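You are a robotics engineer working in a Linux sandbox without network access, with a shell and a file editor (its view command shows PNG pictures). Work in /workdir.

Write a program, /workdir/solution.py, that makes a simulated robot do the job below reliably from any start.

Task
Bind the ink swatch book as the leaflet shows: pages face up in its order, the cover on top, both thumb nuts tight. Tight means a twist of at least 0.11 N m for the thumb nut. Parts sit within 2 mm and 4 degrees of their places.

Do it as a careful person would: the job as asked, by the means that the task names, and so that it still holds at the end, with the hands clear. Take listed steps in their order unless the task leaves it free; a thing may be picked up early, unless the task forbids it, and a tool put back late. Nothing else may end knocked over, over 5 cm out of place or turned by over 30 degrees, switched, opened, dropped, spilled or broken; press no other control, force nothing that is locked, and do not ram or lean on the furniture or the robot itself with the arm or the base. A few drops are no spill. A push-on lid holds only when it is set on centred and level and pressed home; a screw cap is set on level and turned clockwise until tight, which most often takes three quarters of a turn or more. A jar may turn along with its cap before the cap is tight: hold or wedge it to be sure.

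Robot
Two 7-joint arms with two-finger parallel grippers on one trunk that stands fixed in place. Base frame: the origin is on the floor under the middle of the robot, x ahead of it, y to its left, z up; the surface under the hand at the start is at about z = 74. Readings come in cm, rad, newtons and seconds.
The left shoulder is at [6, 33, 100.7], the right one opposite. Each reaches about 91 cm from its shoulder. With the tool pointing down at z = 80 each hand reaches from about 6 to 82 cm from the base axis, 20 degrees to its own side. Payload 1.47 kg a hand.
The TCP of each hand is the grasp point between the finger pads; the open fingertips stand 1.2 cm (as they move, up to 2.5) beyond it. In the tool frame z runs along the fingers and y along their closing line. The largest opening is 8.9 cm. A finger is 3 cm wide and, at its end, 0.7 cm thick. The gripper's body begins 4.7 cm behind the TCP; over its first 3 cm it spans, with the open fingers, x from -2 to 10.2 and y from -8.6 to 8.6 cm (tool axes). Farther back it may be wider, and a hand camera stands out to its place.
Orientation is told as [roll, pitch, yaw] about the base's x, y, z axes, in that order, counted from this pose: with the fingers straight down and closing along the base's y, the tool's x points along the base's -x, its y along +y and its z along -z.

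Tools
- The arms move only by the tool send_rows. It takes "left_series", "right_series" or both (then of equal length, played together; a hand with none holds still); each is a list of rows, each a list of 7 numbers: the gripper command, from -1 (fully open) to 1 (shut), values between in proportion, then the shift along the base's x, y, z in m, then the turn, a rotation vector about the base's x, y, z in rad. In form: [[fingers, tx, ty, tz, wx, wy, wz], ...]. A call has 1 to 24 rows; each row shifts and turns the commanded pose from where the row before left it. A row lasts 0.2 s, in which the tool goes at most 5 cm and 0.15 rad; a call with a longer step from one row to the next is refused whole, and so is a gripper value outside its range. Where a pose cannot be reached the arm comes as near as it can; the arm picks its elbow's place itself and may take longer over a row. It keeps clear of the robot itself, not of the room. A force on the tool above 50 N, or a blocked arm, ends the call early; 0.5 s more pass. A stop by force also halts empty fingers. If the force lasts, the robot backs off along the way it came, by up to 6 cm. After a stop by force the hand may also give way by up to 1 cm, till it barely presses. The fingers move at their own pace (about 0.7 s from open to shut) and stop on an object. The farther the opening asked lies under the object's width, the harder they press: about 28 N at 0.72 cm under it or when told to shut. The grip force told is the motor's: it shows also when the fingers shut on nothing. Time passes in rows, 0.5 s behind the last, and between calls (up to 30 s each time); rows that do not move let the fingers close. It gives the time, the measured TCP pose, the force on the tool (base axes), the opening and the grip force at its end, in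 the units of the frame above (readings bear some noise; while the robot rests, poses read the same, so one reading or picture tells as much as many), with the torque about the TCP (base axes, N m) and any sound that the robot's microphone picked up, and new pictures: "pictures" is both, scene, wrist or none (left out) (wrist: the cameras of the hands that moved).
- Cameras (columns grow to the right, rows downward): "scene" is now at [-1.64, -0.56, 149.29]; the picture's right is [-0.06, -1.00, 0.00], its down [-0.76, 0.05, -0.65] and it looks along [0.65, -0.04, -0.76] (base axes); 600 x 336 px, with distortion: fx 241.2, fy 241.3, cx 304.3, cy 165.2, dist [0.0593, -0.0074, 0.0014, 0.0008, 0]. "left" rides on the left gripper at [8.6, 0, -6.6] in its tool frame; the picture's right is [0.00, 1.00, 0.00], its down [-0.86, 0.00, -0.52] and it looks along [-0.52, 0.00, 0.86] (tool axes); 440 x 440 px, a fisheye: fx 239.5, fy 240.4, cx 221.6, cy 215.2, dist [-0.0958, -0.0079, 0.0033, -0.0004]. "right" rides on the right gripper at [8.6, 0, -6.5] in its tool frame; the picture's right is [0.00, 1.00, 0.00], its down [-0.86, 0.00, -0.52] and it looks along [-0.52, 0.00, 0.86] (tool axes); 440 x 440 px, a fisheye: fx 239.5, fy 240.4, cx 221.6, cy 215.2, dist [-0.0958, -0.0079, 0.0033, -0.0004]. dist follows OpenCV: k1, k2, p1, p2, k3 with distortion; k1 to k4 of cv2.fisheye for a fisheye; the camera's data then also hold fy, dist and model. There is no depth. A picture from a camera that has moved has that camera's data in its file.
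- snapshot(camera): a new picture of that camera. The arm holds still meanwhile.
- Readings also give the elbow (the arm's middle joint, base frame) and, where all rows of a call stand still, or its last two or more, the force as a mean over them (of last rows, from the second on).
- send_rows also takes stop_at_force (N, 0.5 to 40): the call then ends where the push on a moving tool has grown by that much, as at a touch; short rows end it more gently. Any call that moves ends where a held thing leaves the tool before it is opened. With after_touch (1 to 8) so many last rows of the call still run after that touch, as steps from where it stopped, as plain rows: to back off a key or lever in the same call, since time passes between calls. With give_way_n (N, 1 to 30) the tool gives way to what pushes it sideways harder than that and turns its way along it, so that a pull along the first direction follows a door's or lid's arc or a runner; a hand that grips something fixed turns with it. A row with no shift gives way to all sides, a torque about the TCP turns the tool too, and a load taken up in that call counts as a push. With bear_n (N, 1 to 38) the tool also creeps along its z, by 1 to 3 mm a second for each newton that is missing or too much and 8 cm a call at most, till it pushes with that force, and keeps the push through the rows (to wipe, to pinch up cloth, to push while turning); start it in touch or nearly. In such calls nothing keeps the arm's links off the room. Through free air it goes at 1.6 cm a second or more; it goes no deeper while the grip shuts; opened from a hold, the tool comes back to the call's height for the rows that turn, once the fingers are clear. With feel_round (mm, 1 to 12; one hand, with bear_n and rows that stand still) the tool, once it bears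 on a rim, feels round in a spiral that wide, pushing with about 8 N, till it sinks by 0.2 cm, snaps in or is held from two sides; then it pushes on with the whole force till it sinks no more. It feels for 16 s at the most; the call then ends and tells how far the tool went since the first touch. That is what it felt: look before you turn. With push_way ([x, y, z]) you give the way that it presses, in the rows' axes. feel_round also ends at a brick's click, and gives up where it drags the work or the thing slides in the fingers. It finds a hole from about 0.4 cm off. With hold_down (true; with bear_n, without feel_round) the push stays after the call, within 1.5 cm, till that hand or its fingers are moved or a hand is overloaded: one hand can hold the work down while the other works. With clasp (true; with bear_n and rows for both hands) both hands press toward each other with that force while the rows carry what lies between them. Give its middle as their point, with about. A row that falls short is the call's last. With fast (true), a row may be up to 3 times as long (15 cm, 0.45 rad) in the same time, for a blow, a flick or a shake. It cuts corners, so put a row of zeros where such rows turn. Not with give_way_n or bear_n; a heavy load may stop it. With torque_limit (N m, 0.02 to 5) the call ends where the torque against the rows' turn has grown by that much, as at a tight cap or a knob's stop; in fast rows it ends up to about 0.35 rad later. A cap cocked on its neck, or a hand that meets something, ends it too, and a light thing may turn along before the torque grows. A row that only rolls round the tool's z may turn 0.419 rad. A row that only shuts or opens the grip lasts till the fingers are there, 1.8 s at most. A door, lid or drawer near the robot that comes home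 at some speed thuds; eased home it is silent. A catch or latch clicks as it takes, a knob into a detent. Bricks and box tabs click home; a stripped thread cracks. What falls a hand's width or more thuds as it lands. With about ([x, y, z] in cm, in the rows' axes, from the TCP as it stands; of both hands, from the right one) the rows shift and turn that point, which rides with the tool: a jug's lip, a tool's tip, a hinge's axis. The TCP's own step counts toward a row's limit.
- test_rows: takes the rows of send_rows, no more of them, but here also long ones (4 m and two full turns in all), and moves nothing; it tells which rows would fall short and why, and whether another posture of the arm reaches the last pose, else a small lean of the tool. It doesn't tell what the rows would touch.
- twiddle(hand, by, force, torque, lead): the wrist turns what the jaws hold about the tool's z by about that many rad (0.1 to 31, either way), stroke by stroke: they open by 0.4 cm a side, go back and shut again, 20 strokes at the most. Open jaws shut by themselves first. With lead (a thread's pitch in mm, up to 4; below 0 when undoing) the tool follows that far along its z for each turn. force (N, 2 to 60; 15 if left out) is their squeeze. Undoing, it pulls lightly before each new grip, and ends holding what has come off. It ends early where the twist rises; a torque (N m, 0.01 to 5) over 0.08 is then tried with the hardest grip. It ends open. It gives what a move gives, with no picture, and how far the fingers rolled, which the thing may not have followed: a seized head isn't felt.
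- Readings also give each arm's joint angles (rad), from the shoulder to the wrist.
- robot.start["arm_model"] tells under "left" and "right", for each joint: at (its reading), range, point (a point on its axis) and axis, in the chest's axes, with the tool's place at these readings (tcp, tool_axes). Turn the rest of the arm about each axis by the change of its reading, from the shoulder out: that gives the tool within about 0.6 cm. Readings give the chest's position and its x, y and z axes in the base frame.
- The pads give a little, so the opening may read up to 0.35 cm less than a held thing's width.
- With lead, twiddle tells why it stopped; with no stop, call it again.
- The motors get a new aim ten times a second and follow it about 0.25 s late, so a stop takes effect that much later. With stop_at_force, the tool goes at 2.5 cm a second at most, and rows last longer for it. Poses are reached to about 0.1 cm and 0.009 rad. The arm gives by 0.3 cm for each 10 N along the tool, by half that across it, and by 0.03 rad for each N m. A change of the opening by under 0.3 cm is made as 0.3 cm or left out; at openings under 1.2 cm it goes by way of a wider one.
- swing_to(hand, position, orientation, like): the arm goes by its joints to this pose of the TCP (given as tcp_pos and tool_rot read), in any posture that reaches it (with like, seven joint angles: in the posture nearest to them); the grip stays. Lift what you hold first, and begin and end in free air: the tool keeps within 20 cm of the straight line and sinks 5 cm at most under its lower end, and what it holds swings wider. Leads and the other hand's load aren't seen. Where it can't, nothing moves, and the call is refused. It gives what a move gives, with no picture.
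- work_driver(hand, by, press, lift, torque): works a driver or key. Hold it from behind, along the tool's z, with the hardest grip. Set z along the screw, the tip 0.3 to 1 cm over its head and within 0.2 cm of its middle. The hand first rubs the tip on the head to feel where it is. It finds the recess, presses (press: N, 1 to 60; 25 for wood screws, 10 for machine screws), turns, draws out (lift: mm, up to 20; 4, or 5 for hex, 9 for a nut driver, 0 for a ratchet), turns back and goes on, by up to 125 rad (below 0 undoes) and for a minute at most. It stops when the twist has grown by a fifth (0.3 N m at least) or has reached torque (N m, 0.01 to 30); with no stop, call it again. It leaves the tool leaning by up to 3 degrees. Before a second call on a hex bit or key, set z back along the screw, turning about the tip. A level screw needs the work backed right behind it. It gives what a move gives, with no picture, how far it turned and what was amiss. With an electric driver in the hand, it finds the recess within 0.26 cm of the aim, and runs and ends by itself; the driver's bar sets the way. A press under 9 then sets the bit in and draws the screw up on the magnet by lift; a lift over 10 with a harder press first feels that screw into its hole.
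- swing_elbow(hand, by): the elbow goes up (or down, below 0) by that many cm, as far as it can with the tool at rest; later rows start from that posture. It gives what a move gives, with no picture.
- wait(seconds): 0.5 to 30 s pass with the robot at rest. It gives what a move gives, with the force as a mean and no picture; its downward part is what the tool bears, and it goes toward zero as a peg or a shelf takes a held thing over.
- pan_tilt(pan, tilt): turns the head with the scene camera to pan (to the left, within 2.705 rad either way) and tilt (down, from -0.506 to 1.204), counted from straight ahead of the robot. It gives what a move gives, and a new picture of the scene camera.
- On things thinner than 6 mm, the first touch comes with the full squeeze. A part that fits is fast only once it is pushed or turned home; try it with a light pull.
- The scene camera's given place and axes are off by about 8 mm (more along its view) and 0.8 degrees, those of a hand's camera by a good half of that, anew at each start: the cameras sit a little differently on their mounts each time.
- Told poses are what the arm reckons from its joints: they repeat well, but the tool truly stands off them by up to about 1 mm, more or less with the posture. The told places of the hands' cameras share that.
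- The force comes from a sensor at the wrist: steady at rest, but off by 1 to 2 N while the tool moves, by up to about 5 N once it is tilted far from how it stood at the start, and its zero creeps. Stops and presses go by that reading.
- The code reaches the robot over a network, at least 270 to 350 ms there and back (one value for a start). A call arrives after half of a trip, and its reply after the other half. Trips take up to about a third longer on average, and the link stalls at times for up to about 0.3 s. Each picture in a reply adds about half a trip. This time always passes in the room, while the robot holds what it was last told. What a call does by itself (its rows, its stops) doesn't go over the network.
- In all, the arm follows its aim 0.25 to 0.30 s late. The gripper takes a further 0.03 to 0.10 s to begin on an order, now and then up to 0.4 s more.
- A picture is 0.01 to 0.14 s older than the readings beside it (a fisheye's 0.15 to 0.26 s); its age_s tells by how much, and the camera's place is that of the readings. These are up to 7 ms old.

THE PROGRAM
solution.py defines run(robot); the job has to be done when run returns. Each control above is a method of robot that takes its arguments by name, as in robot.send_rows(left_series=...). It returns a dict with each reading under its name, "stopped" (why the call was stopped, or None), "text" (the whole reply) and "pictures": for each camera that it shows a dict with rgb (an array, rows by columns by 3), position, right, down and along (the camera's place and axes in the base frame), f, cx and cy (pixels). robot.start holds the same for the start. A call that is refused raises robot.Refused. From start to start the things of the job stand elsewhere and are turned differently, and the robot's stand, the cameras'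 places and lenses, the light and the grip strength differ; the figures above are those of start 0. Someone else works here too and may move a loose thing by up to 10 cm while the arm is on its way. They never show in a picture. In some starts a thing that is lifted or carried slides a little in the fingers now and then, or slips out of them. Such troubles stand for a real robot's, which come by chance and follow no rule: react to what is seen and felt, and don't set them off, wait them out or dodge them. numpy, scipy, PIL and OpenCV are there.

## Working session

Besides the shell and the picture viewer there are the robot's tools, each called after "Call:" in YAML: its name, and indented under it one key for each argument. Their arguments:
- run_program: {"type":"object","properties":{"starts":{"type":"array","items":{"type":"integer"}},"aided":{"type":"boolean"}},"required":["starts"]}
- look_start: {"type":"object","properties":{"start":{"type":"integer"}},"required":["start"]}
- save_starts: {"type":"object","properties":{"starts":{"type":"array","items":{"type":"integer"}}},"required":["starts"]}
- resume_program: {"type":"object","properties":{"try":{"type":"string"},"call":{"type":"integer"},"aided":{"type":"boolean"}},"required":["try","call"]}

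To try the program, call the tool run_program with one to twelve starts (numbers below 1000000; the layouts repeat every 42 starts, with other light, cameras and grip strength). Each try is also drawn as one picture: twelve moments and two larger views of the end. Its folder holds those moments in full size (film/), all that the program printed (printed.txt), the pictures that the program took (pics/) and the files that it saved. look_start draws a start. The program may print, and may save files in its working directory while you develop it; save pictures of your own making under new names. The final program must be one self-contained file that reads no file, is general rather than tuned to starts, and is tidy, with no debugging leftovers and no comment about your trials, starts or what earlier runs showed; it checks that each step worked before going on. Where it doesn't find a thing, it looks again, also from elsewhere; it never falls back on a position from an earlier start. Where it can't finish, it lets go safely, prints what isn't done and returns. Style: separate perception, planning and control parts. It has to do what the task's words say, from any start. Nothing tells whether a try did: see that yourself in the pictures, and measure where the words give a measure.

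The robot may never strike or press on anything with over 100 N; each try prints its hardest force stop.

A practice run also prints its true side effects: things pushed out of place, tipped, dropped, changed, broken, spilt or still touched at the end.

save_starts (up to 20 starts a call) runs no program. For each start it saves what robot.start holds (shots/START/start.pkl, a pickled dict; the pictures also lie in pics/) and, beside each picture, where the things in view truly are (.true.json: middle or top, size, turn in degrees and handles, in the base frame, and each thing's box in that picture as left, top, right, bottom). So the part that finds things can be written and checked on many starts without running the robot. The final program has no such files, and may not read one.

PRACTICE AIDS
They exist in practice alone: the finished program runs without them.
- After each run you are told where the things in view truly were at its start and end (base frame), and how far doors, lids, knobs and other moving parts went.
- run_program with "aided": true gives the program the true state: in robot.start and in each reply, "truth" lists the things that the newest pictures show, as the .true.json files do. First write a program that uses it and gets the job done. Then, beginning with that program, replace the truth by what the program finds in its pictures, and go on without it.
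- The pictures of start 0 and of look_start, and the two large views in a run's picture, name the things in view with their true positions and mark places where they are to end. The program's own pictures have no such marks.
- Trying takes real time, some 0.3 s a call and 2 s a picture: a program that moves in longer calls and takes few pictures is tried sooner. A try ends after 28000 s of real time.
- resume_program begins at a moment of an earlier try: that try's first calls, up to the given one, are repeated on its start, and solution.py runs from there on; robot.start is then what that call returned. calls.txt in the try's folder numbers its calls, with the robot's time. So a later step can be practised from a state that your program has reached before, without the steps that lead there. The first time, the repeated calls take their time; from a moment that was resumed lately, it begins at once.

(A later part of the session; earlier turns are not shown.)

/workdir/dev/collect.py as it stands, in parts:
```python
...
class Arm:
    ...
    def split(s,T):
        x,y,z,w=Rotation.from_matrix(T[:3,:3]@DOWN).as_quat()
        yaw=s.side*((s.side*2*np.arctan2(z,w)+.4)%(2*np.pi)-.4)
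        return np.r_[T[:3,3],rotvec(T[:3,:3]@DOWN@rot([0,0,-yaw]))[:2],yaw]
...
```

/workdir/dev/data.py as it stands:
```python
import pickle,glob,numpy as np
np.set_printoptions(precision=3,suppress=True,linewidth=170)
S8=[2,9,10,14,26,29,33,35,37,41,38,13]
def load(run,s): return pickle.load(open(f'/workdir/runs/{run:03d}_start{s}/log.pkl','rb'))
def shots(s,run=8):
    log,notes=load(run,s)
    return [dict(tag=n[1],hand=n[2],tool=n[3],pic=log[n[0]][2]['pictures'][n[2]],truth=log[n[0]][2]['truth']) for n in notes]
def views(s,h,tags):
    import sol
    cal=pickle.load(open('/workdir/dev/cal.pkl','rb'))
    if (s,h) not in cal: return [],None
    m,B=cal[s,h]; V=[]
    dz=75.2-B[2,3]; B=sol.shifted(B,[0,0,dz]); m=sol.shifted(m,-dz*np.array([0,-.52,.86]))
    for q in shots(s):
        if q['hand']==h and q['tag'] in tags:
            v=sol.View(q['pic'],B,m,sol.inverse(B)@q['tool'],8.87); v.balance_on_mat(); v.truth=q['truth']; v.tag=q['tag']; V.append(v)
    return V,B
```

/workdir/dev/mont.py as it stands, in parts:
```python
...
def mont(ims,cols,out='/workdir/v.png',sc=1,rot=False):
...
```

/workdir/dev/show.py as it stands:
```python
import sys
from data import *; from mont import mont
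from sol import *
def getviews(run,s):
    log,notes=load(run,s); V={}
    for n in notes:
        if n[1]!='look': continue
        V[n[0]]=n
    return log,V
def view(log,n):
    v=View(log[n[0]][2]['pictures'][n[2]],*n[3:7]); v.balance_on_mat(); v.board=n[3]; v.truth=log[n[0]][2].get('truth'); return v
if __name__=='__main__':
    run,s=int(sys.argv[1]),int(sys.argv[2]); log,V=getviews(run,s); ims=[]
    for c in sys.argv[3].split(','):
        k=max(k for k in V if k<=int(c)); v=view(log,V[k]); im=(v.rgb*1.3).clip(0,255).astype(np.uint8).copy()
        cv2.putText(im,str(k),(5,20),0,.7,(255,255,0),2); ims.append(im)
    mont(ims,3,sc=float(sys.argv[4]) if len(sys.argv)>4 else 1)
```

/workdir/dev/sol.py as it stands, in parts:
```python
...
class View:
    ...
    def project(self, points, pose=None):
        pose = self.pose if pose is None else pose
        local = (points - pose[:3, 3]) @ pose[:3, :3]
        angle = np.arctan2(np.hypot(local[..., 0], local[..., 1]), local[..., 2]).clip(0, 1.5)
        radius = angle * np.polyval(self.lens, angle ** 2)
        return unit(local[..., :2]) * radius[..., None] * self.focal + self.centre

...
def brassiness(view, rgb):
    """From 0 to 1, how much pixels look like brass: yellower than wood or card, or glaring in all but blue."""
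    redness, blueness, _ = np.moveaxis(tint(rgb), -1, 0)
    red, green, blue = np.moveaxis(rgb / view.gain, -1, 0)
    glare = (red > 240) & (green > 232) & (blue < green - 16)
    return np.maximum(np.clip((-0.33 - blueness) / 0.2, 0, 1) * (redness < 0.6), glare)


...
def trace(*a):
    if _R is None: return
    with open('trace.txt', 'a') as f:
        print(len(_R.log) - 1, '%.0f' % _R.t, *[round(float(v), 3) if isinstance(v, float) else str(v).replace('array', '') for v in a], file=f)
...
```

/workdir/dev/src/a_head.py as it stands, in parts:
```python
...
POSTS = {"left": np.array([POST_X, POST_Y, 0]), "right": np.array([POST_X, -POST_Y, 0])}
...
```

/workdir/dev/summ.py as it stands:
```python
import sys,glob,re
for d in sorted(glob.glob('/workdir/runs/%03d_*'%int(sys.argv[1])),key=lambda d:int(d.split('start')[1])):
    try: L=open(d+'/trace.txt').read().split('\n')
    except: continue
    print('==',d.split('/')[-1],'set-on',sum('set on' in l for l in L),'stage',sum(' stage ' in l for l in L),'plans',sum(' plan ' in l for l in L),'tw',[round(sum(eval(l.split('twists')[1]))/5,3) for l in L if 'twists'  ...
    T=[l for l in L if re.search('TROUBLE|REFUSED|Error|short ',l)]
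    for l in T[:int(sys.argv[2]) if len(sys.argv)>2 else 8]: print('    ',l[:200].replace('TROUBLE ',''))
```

```bash
cd /workdir/dev; python3 summ.py 12
```

```text
== 012_start2 set-on 36 stage 1 plans 5 tw [0.004, 0.042, 0.058, 0.058, 0.07, 0.072, 0.052, 0.054, 0.076, 0.072, 0.0, 0.078, 0.064, 0.066, 0.078, 0.072, 0.068, 0.074, 0.072, 0.0, 0.07, 0.07, 0.07, 0.08, 0.066, 0.078, 0.072, 0.072, 0.0, 0.082, 0.074, 0.074, 0.092, 0.078, -0.002, 0.092, 0.086, 0.084, 0.086, 0.08, 0.082, 0.0, 0.124, 0.078, 0.094, 0.082, 0.08, 0.074, 0.08, 0.09, 0.0, 0.078, 0.104, 0.082, 0.082, 0.092, 0.086, 0.094, 0.0, 0.076, 0.098, 0.088, 0.09, 0.114, 0.054, -0.002, 0.078, 0.09, 0.092, 0.076, 0.106, 0.096, 0.1, -0.01, 0.082, 0.096, 0.076, 0.074, 0.106, 0.098, -0.01, 0.084, 0.088, 0.096, 0.086, 0.074, 0.096, 0.072, -0.01, 0.088, 0.088, 0.102, 0.09, 0.136, 0.088]
     949 1444 the nut does not come tight
     1016 1536 the nut is not on its post
     1081 1659 the nut does not go onto the post
     1129 1743 the nut does not go onto the post
     1177 1822 the nut does not go onto the post
     1225 1903 the nut does not go onto the post
     1273 1987 the nut does not go onto the post
     1290 2024 a part has slipped from the fingers
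== 012_start9 set-on 2 stage 4 plans 5 tw [0.01, 0.07, 0.078, 0.078, 0.058, 0.066, 0.066, 0.0, 0.058, 0.074, 0.066, 0.05, 0.074, 0.094, 0.008, 0.08, 0.074, 0.076, 0.076, 0.0, 0.074, 0.076, 0.088, 0.094, 0.088, 0.08, 0.01, 0.086, 0.082, 0.082, 0.096, 0.086, 0.006, 0.106, 0.072, 0.082, 0.094, 0.092, 0.078, 0.0, 0.108, 0.092, 0.092, 0.102, 0.124, 0.112, 0.1, 0.092, 0.098, 0.0, 0.132, 0.104, 0.104, 0.096, 0.088, 0.092, 0.12, 0.106, 0.002, 0.114, 0.11, 0.096, 0.07, 0.106, 0.112, 0.1, 0.108, 0.01, 0.116, 0.094, 0.108, 0.102, 0.098, 0.12, 0.11, 0.112, 0.018, 0.126, 0.114, 0.108, 0.112, 0.116, 0.124, 0.112, 0.122, 0.124, 0.02, 0.116, 0.126, 0.106, 0.114, 0.12, 0.124, 0.118, 0.118, 0.01, 0.12, 0.122, 0.102, 0.13, 0.132, 0.118, 0.13, 0.126, 0.126, 0.02, 0.15, 0.118, 0.108, 0.058, 0.122, 0.124, 0.01, 0.12, 0.122, 0.14, 0.136, 0.138, 0.142, 0.132, 0.01, 0.114, 0.134, 0.116, 0.144, 0.13, 0.104, 0.1, 0.006, 0.116, 0.136, 0.134, 0.11, 0.116, 0.138, 0.118, 0.018, 0.12, 0.134, 0.158, 0.132, 0.13, 0.146, 0.118, 0.03, 0.02, 0.074, 0.078, 0.102, 0.084, 0.076, 0.098, 0.082, 0.02, 0.1, 0.092, 0.084, 0.09, 0.104, 0.088, 0.11, 0.098, 0.022, 0.15, 0.114, 0.11, 0.118, 0.116, 0.094, 0.138, 0.106, 0.022, 0.104, 0.11, 0.092, 0.094, 0.012, 0.12, 0.102, 0.106, 0.102, 0.114, 0.104, 0.02, 0.09, 0.144, 0.108, 0.11, 0.12, 0.024, 0.112, 0.09, 0.118, 0.118, 0.112, 0.116, 0.02, 0.116, 0.128, 0.12, 0.108, 0.116, 0.112, 0.118, 0.01, 0.078, 0.102, 0.122, 0.124, 0.134, 0.108, 0.148, 0.126, 0.134]
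     184 337 the fingers met something on the way down
     198 368 the fingers met something on the way down
     212 399 the fingers met something on the way down
     239 460 short left [0.075 1.314] [-0.295  1.543  1.641  1.386  1.585 -1.649 -3.061] [-8.92  20.962  4.6  ] ['left hand out of reach, approached as far as the arm can: row 6 (row 6: joint 6, 7 at its e
     239 460 the left hand did not arrive
     1010 1522 the nut does not come tight
== 012_start10 set-on 2 stage 1 plans 5 tw [0.0, 0.058, 0.056, 0.056, 0.078, 0.078, 0.064, 0.05, 0.078, 0.082, 0.008, 0.084, 0.07, 0.08, 0.076, 0.092, 0.082, 0.0, 0.092, 0.08, 0.07, 0.078, 0.088, 0.08, 0.07, 0.096, 0.09, -0.002, 0.088, 0.1, 0.092, 0.07, 0.082, 0.098, 0.086, 0.086, -0.016, 0.082, 0.13, 0.094, 0.07, 0.1, 0.108, 0.09, 0.088, 0.114, 0.014, 0.032, 0.054, 0.074, 0.066, 0.056, 0.04, 0.06, -0.006, 0.064, 0.07, 0.062, 0.066, 0.062, 0.058, 0.056, 0.118, -0.004, 0.046, 0.066, 0.076, 0.102, 0.07, 0.07, 0.088, 0.006, 0.062, 0.062, 0.092, 0.094, 0.086, 0.082, 0.086, 0.008, 0.096, 0.08, 0.104, 0.096, 0.092, 0.088, 0.078, 0.008, 0.076, 0.068, 0.094, 0.088, 0.096, 0.094, 0.086, 0.006, 0.106, 0.094, 0.068, 0.104, 0.11, 0.102, 0.092, 0.104, 0.092, 0.08, 0.018, 0.11, 0.118, 0.1, 0.108, 0.142, 0.104, 0.15, 0.14, 0.102, 0.012, 0.112, 0.114, 0.064, 0.138, 0.126, 0.106, 0.108, 0.124, 0.124, 0.014, 0.134, 0.094, 0.13, 0.078, 0.142, 0.132, 0.118, 0.132, 0.122, 0.022, 0.138, 0.114, 0.092, 0.11, 0.116, 0.118, 0.11, 0.124, 0.114, 0.004, 0.122, 0.12, 0.13, 0.118, 0.13, 0.086, 0.106, 0.14]
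     187 361 a part has slipped from the fingers
     1468 2233 the nut does not come tight
     1545 2337 the nut is not on its post
     1580 2411 a nut is not where it was seen
     1614 2486 a nut is not where it was seen
     1648 2560 a nut is not where it was seen
     1682 2637 a nut is not where it was seen
     1715 2704 a nut is not where it was seen
== 012_start14 set-on 1 stage 9 plans 9 tw [0.0, 0.056, 0.06, 0.06, 0.084, 0.066, 0.0, 0.07, 0.072, 0.07, 0.076, 0.07, 0.07, 0.01, 0.082, 0.074, 0.076, 0.07, 0.07, 0.084, 0.0, 0.084, 0.074, 0.084, 0.07, 0.0, 0.084, 0.08, 0.082, 0.082, 0.078, 0.01, 0.08, 0.084, 0.084, 0.092, 0.078, 0.002, 0.078, 0.094, 0.078, 0.118, 0.096, 0.082, 0.01, 0.08, 0.072, 0.088, 0.122, 0.09, 0.01, 0.084, 0.092, 0.088, 0.106, 0.088, 0.01, 0.102, 0.088, 0.082, 0.094, 0.088, 0.104]
     166 312 the cover sheet has slipped
     177 329 the fingers missed
     206 383 the fingers missed
     217 400 the fingers missed
     252 466 the fingers met something on the way down
     265 498 the fingers met something on the way down
     278 530 the fingers met something on the way down
     291 562 the fingers met something on the way down
== 012_start26 set-on 1 stage 8 plans 5 tw [0.0, 0.054, 0.072, 0.066, 0.074, 0.0, 0.066, 0.072, 0.06, 0.062, 0.072, 0.072, 0.002, 0.066, 0.056, 0.062, -0.008, 0.064, 0.064, 0.072, 0.08, 0.07, -0.008, 0.088, 0.054, 0.066, -0.012, 0.064, 0.084, 0.082, 0.072, -0.014, 0.068, 0.068, 0.084, 0.07, 0.092, 0.068, -0.01, 0.08, 0.064, 0.066, 0.076, 0.062, 0.06, 0.076, -0.008, 0.078, 0.068, 0.082, 0.08, 0.084, 0.092, 0.052, -0.014, 0.084, 0.066, 0.078, 0.08, 0.09, 0.072, 0.074, -0.012, 0.088, 0.072, 0.092, 0.084, 0.118, -0.02, 0.06, 0.088, 0.074, 0.08, 0.084, 0.088, 0.086, -0.006, 0.102, 0.1, 0.09, 0.106, 0.058, 0.092, 0.112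, 0.044, -0.006, 0.09, 0.08, 0.09, 0.106, 0.056, -0.004, 0.042, 0.094, 0.092, 0.08, -0.018, 0.086, 0.106, 0.078, 0.1, 0.108, 0.09, -0.008, 0.104, 0.096, 0.088, 0.09, 0.088, -0.006, 0.096, 0.092, 0.076, 0.098, -0.012, 0.092, 0.104, 0.108, 0.088, -0.014, 0.094, 0.106, 0.084, 0.102, 0.07, -0.012, 0.084, 0.094, 0.108, 0.084, 0.114, 0.08, -0.004, 0.09, 0.088, 0.108, 0.1, 0.136, 0.092]
     801 1240 the nut does not come tight
     1493 2189 the nut is not on its post
== 012_start33 set-on 2 stage 2 plans 5 tw [0.0, 0.048, 0.05, 0.052, 0.066, 0.002, 0.062, 0.062, 0.01, 0.066, 0.06, 0.004, 0.062, 0.062, 0.068, 0.068, 0.002, 0.076, 0.068, 0.01, 0.098, 0.076, -0.002, 0.076, 0.072, 0.072, 0.068, 0.0, 0.07, 0.074, 0.078, -0.002, 0.078, 0.074, 0.082, 0.0, 0.08, 0.076, 0.084, 0.074, 0.01, 0.066, 0.1, 0.086, 0.088, 0.01, 0.096, 0.108, 0.096, 0.01, 0.09, 0.092, 0.088, 0.08, 0.0, 0.118, 0.08, 0.086, 0.082, 0.116, 0.082, 0.0, 0.09, 0.08, 0.062, 0.088, 0.102, 0.0, 0.086, 0.086, 0.094, 0.09, 0.01, 0.094, 0.098, 0.074, 0.094, 0.01, 0.1, 0.092, 0.092, 0.08, 0.0, 0.104, 0.09, 0.088, 0.002, 0.1, 0.086, 0.078, 0.086, 0.094, 0.0, 0.086, 0.086, 0.1, 0.0, 0.098, 0.096, 0.098, 0.01, 0.094, 0.1, 0.008, 0.098, 0.106, 0.01, 0.104, 0.108, 0.01, 0.114, 0.112, 0.016, 0.106, 0.122, 0.02, 0.12, 0.11, 0.02, 0.102, 0.124, 0.12, 0.124, 0.122, 0.02, 0.098, 0.12, 0.112, 0.11, 0.126, 0.02, 0.132, 0.124, 0.13, 0.13, 0.03, 0.146, 0.144, 0.13, 0.138, 0.03, 0.136, 0.17, 0.102]
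     197 373 short left [0.054 1.157] [-0.471  1.559  1.656  1.674  1.59  -1.649 -3.07 ] [-12.055  19.067   4.6  ] ['left hand out of reach, approached as far as the arm can: row 7 (row 7: joint 6, 7 at it
     197 373 the left hand did not arrive
     783 1230 the nut does not come tight
     1579 2269 the nut does not come tight
     1883 2694 the nut has slipped
     1900 2730 a nut is not where it was seen
     1925 2784 a nut is not where it was seen
     1940 2814 a nut is not where it was seen
== 012_start35 set-on 29 stage 1 plans 5 tw [-0.006, 0.046, 0.04, 0.038, 0.052, 0.064, 0.064, 0.056, 0.046, 0.066, -0.01, 0.066, 0.056, 0.066, 0.068, 0.074, 0.06, 0.074, 0.072, -0.01, 0.084, 0.062, 0.064, 0.084, 0.058, 0.062, 0.07, 0.074, 0.072, -0.01, 0.076, 0.082, 0.054, 0.074, 0.086, 0.076, 0.078, 0.076, 0.078, -0.012, 0.074, 0.086, 0.078, 0.072, 0.08, 0.088, 0.076, 0.072, 0.096, -0.008, 0.09, 0.11, 0.092, 0.076, 0.078, 0.1, -0.01, 0.078, 0.082, 0.094, 0.088, 0.084, 0.086, 0.096, 0.096, -0.012, 0.086, 0.098, 0.078, 0.09, 0.114, 0.088, 0.072, -0.008, 0.1, 0.098, 0.106, 0.104, 0.064, 0.094, 0.122, -0.006, 0.086, 0.094, 0.09, 0.108, 0.102, 0.102, 0.108, 0.132]
     935 1369 the nut is not on its post
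     1002 1494 the nut does not go onto the post
     1049 1575 the nut has slipped
     1083 1636 the nut has slipped
     1105 1682 the nut has slipped
     1153 1764 the nut does not go onto the post
     1182 1817 the nut has slipped
     1215 1875 the nut has slipped
== 012_start41 set-on 0 stage 0 plans 12 tw []
     132 248 the red sheet has moved
     145 277 the fingers missed
     175 339 the fingers missed
     186 356 the fingers missed
     198 375 a part has slipped from the fingers
     229 426 the fingers missed
     242 455 the fingers missed
     256 487 the fingers missed
```

```bash
cd /workdir/runs; for s in 26 9; do grep -n "twist\|stopped\|take" 012_start$s/trace.txt | sed -n '/twists/,$p' | head -24 | cut -d: -f2 | cut -c1-120; done; grep -h -B1 "not on its post" 012_*/trace.txt | grep track; for s in 2 9 10 14 26 33 35; do grep " twist " 012_start$s/trace.txt | awk '{a[NR]=$4; g=$5} END{printf "%s:", g; for(i=1;i<=20;i++) printf " %.2f", a[i]; printf " ..."; for(i=NR-10;i<=NR;i++) printf " %.2f", a[i]; print ""}'; done
```

```text
252 499 twists [0.0, 0.0, 0.0, 0.0, 0.0]
253 500 take left 2.05 2.03 28.0 [ 0.1  0.5 -0.1]
254 502 stopped left the torque grew by the amount as s now the measured one [1.577 4.64  4.145] [-0.4  0.6 -0.1]
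254 502 twist -0.08 28.1
255 504 twist 0.1 28.1
256 505 twist 0.13 27.8
257 506 twist 0.12 28.0
258 507 twist 0.14 28.2
263 514 twists [0.06, 0.05, 0.05, 0.05, 0.06]
264 515 twist 0.21 28.0
269 521 twists [0.1, 0.08, 0.06, 0.06, 0.06]
270 522 twist 0.17 28.0
275 529 twists [0.1, 0.07, 0.06, 0.05, 0.05]
276 530 twist 0.11 27.7
277 532 twist 0.11 28.1
278 533 twist 0.03 27.8
279 534 twist 0.06 28.0
280 535 twist 0.19 28.5
285 542 twists [0.09, 0.07, 0.07, 0.07, 0.07]
286 543 twist 0.13 27.7
287 544 twist 0.11 27.7
292 552 take left 2.05 2.06 20.9 [-0.4  0.2 -0.6]
293 553 stopped left the torque grew by the amount as s now the measured one [1.517 4.6   4.145] [-0.6  0.3 -0.6]
302 565 twists [0.0, 0.0, 0.0, 0.0, 0.0]
316 627 twists [0.01, 0.01, 0.01, 0.01, 0.01]
317 628 take right 2.05 2.09 28.0 [-1.   1.2  0.5]
318 635 stopped right 
318 635 twist -0.08 27.9
319 636 twist 0.11 27.9
320 637 twist 0.1 27.8
321 638 twist 0.13 27.4
322 639 twist 0.13 28.3
323 640 twist 0.2 28.1
328 647 twists [0.11, 0.06, 0.06, 0.06, 0.06]
329 648 twist 0.18 27.7
334 654 twists [0.14, 0.08, 0.06, 0.04, 0.07]
335 655 twist 0.21 27.9
340 662 twists [0.13, 0.06, 0.07, 0.07, 0.06]
341 663 twist 0.17 28.3
346 669 twists [0.07, 0.06, 0.05, 0.05, 0.06]
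347 670 twist 0.11 27.8
348 671 twist 0.06 28.3
349 672 twist 0.09 28.3
350 673 twist 0.19 28.1
355 680 twists [0.09, 0.07, 0.08, 0.05, 0.04]
356 681 twist 0.2 27.6
361 688 twists [0.09, 0.07, 0.06, 0.05, 0.06]
366 696 take right 2.05 2.09 13.7 [-1.3  0.6  0.6]
1545 2337 track_nut [ 0.     0.    -0.002] 0.522
1016 1536 track_nut [ 0.     0.    -0.014] 0.683
1493 2189 track_nut [0.    0.    0.008] 0.53
935 1369 track_nut [ 0.     0.    -0.003] 0.715
24.2: -0.04 0.08 0.10 0.15 0.17 0.17 0.21 0.19 0.17 0.14 0.07 0.12 0.23 0.17 -0.04 0.21 0.17 0.14 0.08 0.08 ... 0.08 0.14 0.22 0.17 0.13 0.05 0.08 0.14 0.16 0.12 0.09
28.1: -0.08 0.11 0.10 0.13 0.13 0.20 0.18 0.21 0.17 0.11 0.06 0.09 0.19 0.20 -0.11 0.09 0.07 0.14 0.17 0.14 ... 0.13 0.07 0.20 0.26 0.17 0.15 0.07 0.13 0.17 0.18 0.17
27.6: -0.06 0.11 0.11 0.16 0.17 0.19 0.25 0.23 0.20 0.14 0.11 0.13 0.24 0.21 -0.08 0.24 0.19 0.13 0.08 0.06 ... 0.22 0.10 0.07 0.11 0.20 0.21 0.17 0.11 0.12 0.24 0.22
20.9: -0.04 0.17 0.13 0.09 0.06 0.07 0.16 0.18 0.17 0.11 0.10 0.04 0.11 0.16 -0.11 0.18 0.13 0.08 -0.01 0.10 ... 0.09 0.05 0.10 0.19 0.15 0.12 0.06 0.07 0.16 0.18 0.14
27.8: -0.08 0.10 0.13 0.12 0.14 0.21 0.17 0.11 0.11 0.03 0.06 0.19 0.13 0.11 -0.11 0.20 0.12 0.10 0.04 0.06 ... 0.01 0.15 0.17 0.14 0.02 0.02 0.11 0.20 0.17 0.10 0.05
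20.4: -0.07 0.11 0.14 0.13 0.18 0.13 0.08 0.04 0.03 0.15 0.14 0.11 0.09 0.02 -0.05 0.07 0.05 0.01 0.13 0.15 ... 0.06 0.01 0.12 0.16 0.11 0.09 0.04 0.08 0.18 0.14 0.08
28.8: -0.07 0.13 0.12 0.17 0.15 0.16 0.18 0.29 0.28 0.20 0.15 0.08 0.10 0.22 -0.07 0.21 0.19 0.16 0.10 0.06 ... 0.09 0.14 0.28 0.20 0.07 0.10 0.08 0.20 0.24 0.17 0.09
```

```bash
cd /workdir/runs; sed -n '/^126/,/^187/p' 012_start41/trace.txt | cut -c1-150; echo; sed -n '/CHECKPOINT/,/^239/p' 012_start9/trace.txt | cut -c1-170|grep -v track_nut; echo; grep "stage\| nut \[" 012_start26/trace.txt | cut -c1-150 | head -8
```

```text
171 303 CHECKPOINT
178 320 nut [ 5.359 28.332 -0.287] [-0.064  0.998  0.007]
178 320 stage left [ 0. -0. -1.] 1.77 [-0.3    0.     1.899] 1.05 [-10.421  21.474   1.911]
184 337 stopped left the force on the tool changed by  along as the tool got [ 5.391 28.581  1.931] [0.  0.6 0.2]
184 337 TROUBLE the fingers met something on the way down
192 352 nut [ 5.356 28.347 -0.281] [-0.054  0.999 -0.006]
192 352 stage left [ 0. -0. -1.] 1.764 [0.    0.    1.899] 1.05 [-10.562  21.521   1.911]
198 368 stopped left the force on the tool changed by  along as the tool got [ 5.372 28.411  1.942] [0.5 0.6 0.3]
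198 368 TROUBLE the fingers met something on the way down
206 383 nut [ 5.355 28.347 -0.276] [-0.065  0.998  0.017]
206 383 stage left [-0.01   0.149 -0.989] 1.78 [0.    0.    1.899] 1.05 [-10.562  21.521   1.911]
212 399 stopped left the force on the tool changed by  along as the tool got [ 5.355 28.062  2.134] [0.1 0.7 0.7]
212 399 TROUBLE the fingers met something on the way down
220 414 nut [ 5.356 28.358 -0.277] [-0.066  0.998  0.021]
220 414 stage left [ 0.01  -0.149 -0.989] 1.768 [-0.3   -0.     2.099] 0.9 [-10.383  21.461   2.136]
227 433 take left 2.05 2.03 16.8 [ 0.5  0.3 -0.1]
231 444 stopped left the force on the tool changed by  along as the tool got [-10.387  21.461   2.33 ] [1.9 0.7 0.4]
239 460 short left [0.075 1.314] [-0.295  1.543  1.641  1.386  1.585 -1.649 -3.061] [-8.92  20.962  4.6  ] ['left hand out of reach, approached as far as the arm can: row

178 334 nut [ 9.464 25.312  0.474] [-0.015 -0.01   1.   ]
1500 2205 nut [-18.34   18.483  -0.735] [ 0.004  0.016 -1.   ]
1500 2205 stage left [-0.  0. -1.] 0.088 [-0.     0.     2.299] 1.05 [-13.897  18.615   1.911]
1519 2251 nut [-11.014  17.606   0.177] [-0.013  0.018 -1.   ]
1519 2251 stage left [-0. -0. -1.] 1.886 [0.    0.    2.299] 1.05 [-12.9    18.603   1.911]
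1539 2301 nut [-9.978 17.675  0.194] [-0.008  0.02  -1.   ]
1539 2301 stage left [ 0. -0. -1.] 2.14 [ 0.    -0.     2.299] 1.05 [-11.892  17.628   1.911]
1559 2351 nut [-9.203 16.703  0.158] [ 0.003  0.024 -1.   ]
```

```bash
cd /workdir/dev; cat > /tmp/a.py <<'E'
import sys; sys.path.insert(0,'/workdir/dev')
from data import *
log,notes=load(12,26)
out=[]
def row(k):
    n,kw,o=log[k]
    t=[t for t in o.get('truth',[]) if t['name']=='thumb nut' and t['centre'][2]>76.5]
    p=[t for t in o.get('truth',[]) if 'plate' in t['name']]
    if 'left_wrist_torque' not in o: return '-'
    return '%d %s tw%.2f o%.2f y%.0f nut%s pl%s'%(k,n[0],o['left_wrist_torque'][2],o['left_opening'],np.degrees(o['left_tool_rot'][2]),t and t[0]['yaw'],p and p[0]['yaw'])
out=[row(k) for k in list(range(238,304))+list(range(340,1490,56))]
for i in range(0,len(out),3): print(' | '.join(out[i:i+3]))
E
python3 /tmp/a.py; grep -n "" /workdir/runs/012_start41/trace.txt | sed -n '/plan red right/,$p' | head -22 | cut -c1-160
```

```text
238 s tw-0.01 o3.29 y17 nut151.0 pl-90.0 | 239 s tw0.00 o3.29 y17 nut151.0 pl-90.0 | 240 s tw0.00 o3.29 y-68 nut151.0 pl-90.0
241 s tw0.00 o3.29 y-68 nut151.0 pl-90.0 | 242 s tw-0.02 o2.06 y-68 nut151.0 pl-90.0 | 243 s tw-0.05 o2.03 y168 nut33.0 pl-90.0
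244 s tw0.00 o3.29 y168 nut33.0 pl-90.0 | 245 s tw0.00 o3.29 y166 nut33.0 pl-90.0 | 246 s tw0.00 o3.29 y-68 nut33.0 pl-90.0
247 s tw0.00 o3.29 y-68 nut33.0 pl-90.0 | 248 w tw0.00 o3.29 y-68 nut33.0 pl-90.0 | 249 w tw0.00 o3.29 y-68 nut33.0 pl-90.0
250 w tw0.00 o3.29 y-68 nut33.0 pl-90.0 | 251 w tw0.00 o3.29 y-68 nut33.0 pl-90.0 | 252 w tw0.00 o3.29 y-68 nut33.0 pl-90.0
253 s tw-0.02 o2.03 y-68 nut33.0 pl-89.0 | 254 s tw-0.08 o2.03 y-83 nut21.0 pl-90.0 | 255 s tw0.10 o2.03 y-91 nut15.0 pl-90.0
256 s tw0.13 o2.03 y-96 nut10.0 pl-90.0 | 257 s tw0.12 o2.03 y-101 nut5.0 pl-90.0 | 258 s tw0.14 o2.03 y-107 nut1.0 pl-90.0
259 w tw0.06 o2.03 y-107 nut1.0 pl-90.0 | 260 w tw0.05 o2.03 y-107 nut0.0 pl-90.0 | 261 w tw0.05 o2.03 y-107 nut0.0 pl-90.0
262 w tw0.05 o2.03 y-107 nut0.0 pl-90.0 | 263 w tw0.06 o2.03 y-107 nut0.0 pl-90.0 | 264 s tw0.21 o2.03 y-113 nut-4.0 pl-90.0
265 w tw0.10 o2.03 y-113 nut-4.0 pl-90.0 | 266 w tw0.08 o2.03 y-113 nut-4.0 pl-90.0 | 267 w tw0.06 o2.03 y-113 nut-4.0 pl-90.0
268 w tw0.06 o2.03 y-113 nut-4.0 pl-90.0 | 269 w tw0.06 o2.03 y-113 nut-4.0 pl-90.0 | 270 s tw0.17 o2.06 y-119 nut-8.0 pl-91.0
271 w tw0.10 o2.06 y-119 nut-8.0 pl-90.0 | 272 w tw0.07 o2.06 y-119 nut-8.0 pl-90.0 | 273 w tw0.06 o2.06 y-119 nut-8.0 pl-90.0
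274 w tw0.05 o2.06 y-119 nut-8.0 pl-90.0 | 275 w tw0.05 o2.06 y-119 nut-8.0 pl-90.0 | 276 s tw0.11 o2.06 y-125 nut-8.0 pl-90.0
277 s tw0.11 o2.06 y-130 nut-9.0 pl-91.0 | 278 s tw0.03 o2.06 y-136 nut-8.0 pl-90.0 | 279 s tw0.06 o2.03 y-142 nut-9.0 pl-90.0
280 s tw0.19 o2.03 y-147 nut-9.0 pl-91.0 | 281 w tw0.09 o2.03 y-148 nut-9.0 pl-91.0 | 282 w tw0.07 o2.03 y-148 nut-9.0 pl-91.0
283 w tw0.07 o2.03 y-148 nut-9.0 pl-91.0 | 284 w tw0.07 o2.03 y-148 nut-9.0 pl-91.0 | 285 w tw0.07 o2.03 y-148 nut-9.0 pl-91.0
286 s tw0.13 o2.06 y-153 nut-9.0 pl-91.0 | 287 s tw0.11 o2.06 y-159 nut-10.0 pl-91.0 | 288 s tw0.06 o2.06 y-165 nut-10.0 pl-91.0
289 s tw0.00 o3.29 y-165 nut-10.0 pl-91.0 | 290 s tw0.01 o3.29 y-165 nut-10.0 pl-91.0 | 291 s tw-0.01 o3.29 y-68 nut-10.0 pl-91.0
292 s tw-0.01 o2.06 y-68 nut-9.0 pl-90.0 | 293 s tw-0.06 o2.06 y-70 nut-8.0 pl-89.0 | 294 s tw0.00 o3.29 y-70 nut-8.0 pl-89.0
295 s tw0.00 o3.29 y-68 nut-8.0 pl-89.0 | 296 s tw0.00 o3.29 y-68 nut-8.0 pl-89.0 | 297 s tw0.00 o3.29 y-68 nut-8.0 pl-89.0
298 w tw0.00 o3.29 y-68 nut-8.0 pl-89.0 | 299 w tw0.00 o3.29 y-68 nut-8.0 pl-89.0 | 300 w tw0.00 o3.29 y-68 nut-8.0 pl-89.0
301 w tw0.00 o3.29 y-68 nut-8.0 pl-89.0 | 302 w tw0.00 o3.29 y-68 nut-8.0 pl-89.0 | 303 s tw0.00 o2.06 y-68 nut-8.0 pl-90.0
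340 w tw0.07 o2.06 y-153 nut-12.0 pl-91.0 | 396 s tw0.00 o3.36 y-68 nut-15.0 pl-91.0 | 452 s tw0.00 o2.06 y-68 nut-16.0 pl-90.0
508 s tw0.01 o2.06 y-68 nut-18.0 pl-90.0 | 564 w tw0.06 o2.06 y-74 nut-21.0 pl-91.0 | 620 s tw0.21 o2.03 y-73 nut-24.0 pl-91.0
676 s tw0.00 o3.29 y-68 nut-25.0 pl-90.0 | 732 w tw0.03 o2.06 y-148 nut-28.0 pl-91.0 | 788 w tw0.10 o2.06 y-142 nut-30.0 pl-91.0
844 w tw0.09 o2.06 y-113 nut-31.0 pl-91.0 | 900 w tw0.07 o2.03 y-113 nut-33.0 pl-91.0 | 956 s tw0.20 o2.03 y-113 nut-35.0 pl-90.0
1012 w tw0.12 o2.03 y-85 nut-37.0 pl-91.0 | 1068 w tw0.05 o2.06 y-96 nut-38.0 pl-90.0 | 1124 w tw0.13 o2.06 y-90 nut-39.0 pl-91.0
1180 w tw0.08 o2.03 y-90 nut-41.0 pl-91.0 | 1236 w tw0.09 o2.03 y-90 nut-42.0 pl-91.0 | 1292 w tw0.10 o2.06 y-96 nut-42.0 pl-91.0
1348 w tw0.08 o2.06 y-102 nut-43.0 pl-91.0 | 1404 w tw0.10 o2.06 y-96 nut-44.0 pl-91.0 | 1460 s tw0.17 o2.06 y-96 nut-45.0 pl-91.0
21:127 236 plan red right [-9.946 18.02  -0.07 ] [-0.    -3.     2.097] [ 0.  0. -1.] [0.75 0.   0.69]
22:132 248 TROUBLE the red sheet has moved
23:137 260 plan red right [-9.342 12.585 -0.07 ] [-0.    -0.     2.097] [ 0.  0. -1.] [-10.    18.    -0.07]
24:145 277 take right 4.2 3.63 1.1 [-1.   0.4  4.1]
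25:145 277 TROUBLE the fingers missed
26:156 297 survey left {'cover': ([-3.094, 17.949,  0.73 ]), 'blue': ([ -3.29 , -18.044,   0.73 ]), 'red': ([-9.107, 12.592, -0.07 ])} [([-5.781,  5.353,  0.   
27:165 316 survey right {'cover': ([-3.094, 17.949,  0.73 ]), 'blue': ([ -3.315, -18.133,   0.73 ]), 'red': ([-9.107, 12.592, -0.07 ])} [([-5.781,  5.353,  0.  
28:168 327 plan red left [-9.132 12.55  -0.07 ] [0.    1.5   2.097] [-0.  0. -1.] [-10.    19.    -0.07]
29:175 339 take left 4.2 3.49 2.1 [-1.7  1.2  4.6]
30:175 339 TROUBLE the fingers missed
31:179 344 plan red left [-9.094 12.651 -0.07 ] [ 0.    -0.     2.097] [-0.  0. -1.] [-10.    19.    -0.07]
32:186 356 stopped left the held thing left the tool; th s now the measured one [-8.971 12.596  2.343] [-0.3  0.1  0.3]
33:186 356 take left 4.2 3.89 0.1 [-0.3  0.1  0.3]
34:186 356 TROUBLE the fingers missed
35:190 361 plan red left [-9.085 12.585 -0.07 ] [0.    3.    2.097] [-0.  0. -1.] [-10.    19.    -0.07]
36:197 373 take left 4.2 4.2 14.0 [-0.7  0.3  1.9]
37:198 375 stopped left the held thing left the tool; th s now the measured one [-8.923 15.633  3.509] [-0.3  0.1 -0.4]
38:198 375 TROUBLE a part has slipped from the fingers
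39:202 380 plan red left [-9.364 12.562 -0.07 ] [ 0.    -0.     2.097] [-0.  0. -1.] [-10.    19.    -0.07]
40:209 392 take left 4.2 4.2 13.3 [-0.3  0.4  0. ]
41:221 408 plan red right [-9.959 18.954 -0.07 ] [-0.    -3.     2.097] [ 0.  0. -1.] [0.75 0.   0.69]
42:229 426 take right 4.2 3.8 0.1 [-1.7 -0.6  3.3]
```

```bash
cd /workdir/dev; cat > /tmp/a.py <<'E'
import sys; sys.path.insert(0,'/workdir/dev')
from show import *
ims=[]
for s,cs in ((2,(1016,215)),(35,(935,1049)),(10,(1545,)),(26,(1493,))):
    log,V=getviews(12,s)
    if s==2: cs=(1016,int([l for l in open('/workdir/runs/012_start2/trace.txt') if 'set on' in l][0].split()[0]))
    for c in cs:
        k=max(k for k in V if k<=c); v=view(log,V[k]); x,y=v.project(POSTS['left']+2.2*Z).astype(int)
        crop=v.rgb[y-55:y+55,x-55:x+55]; ims+= [(crop*1.4).clip(0,255).astype(np.uint8),(brassiness(v,crop)*(100+155*v.free[y-55:y+55,x-55:x+55])).astype(np.uint8)]
mont(ims,6,sc=2.2)
E
python3 /tmp/a.py
```

```text
(no output)
```

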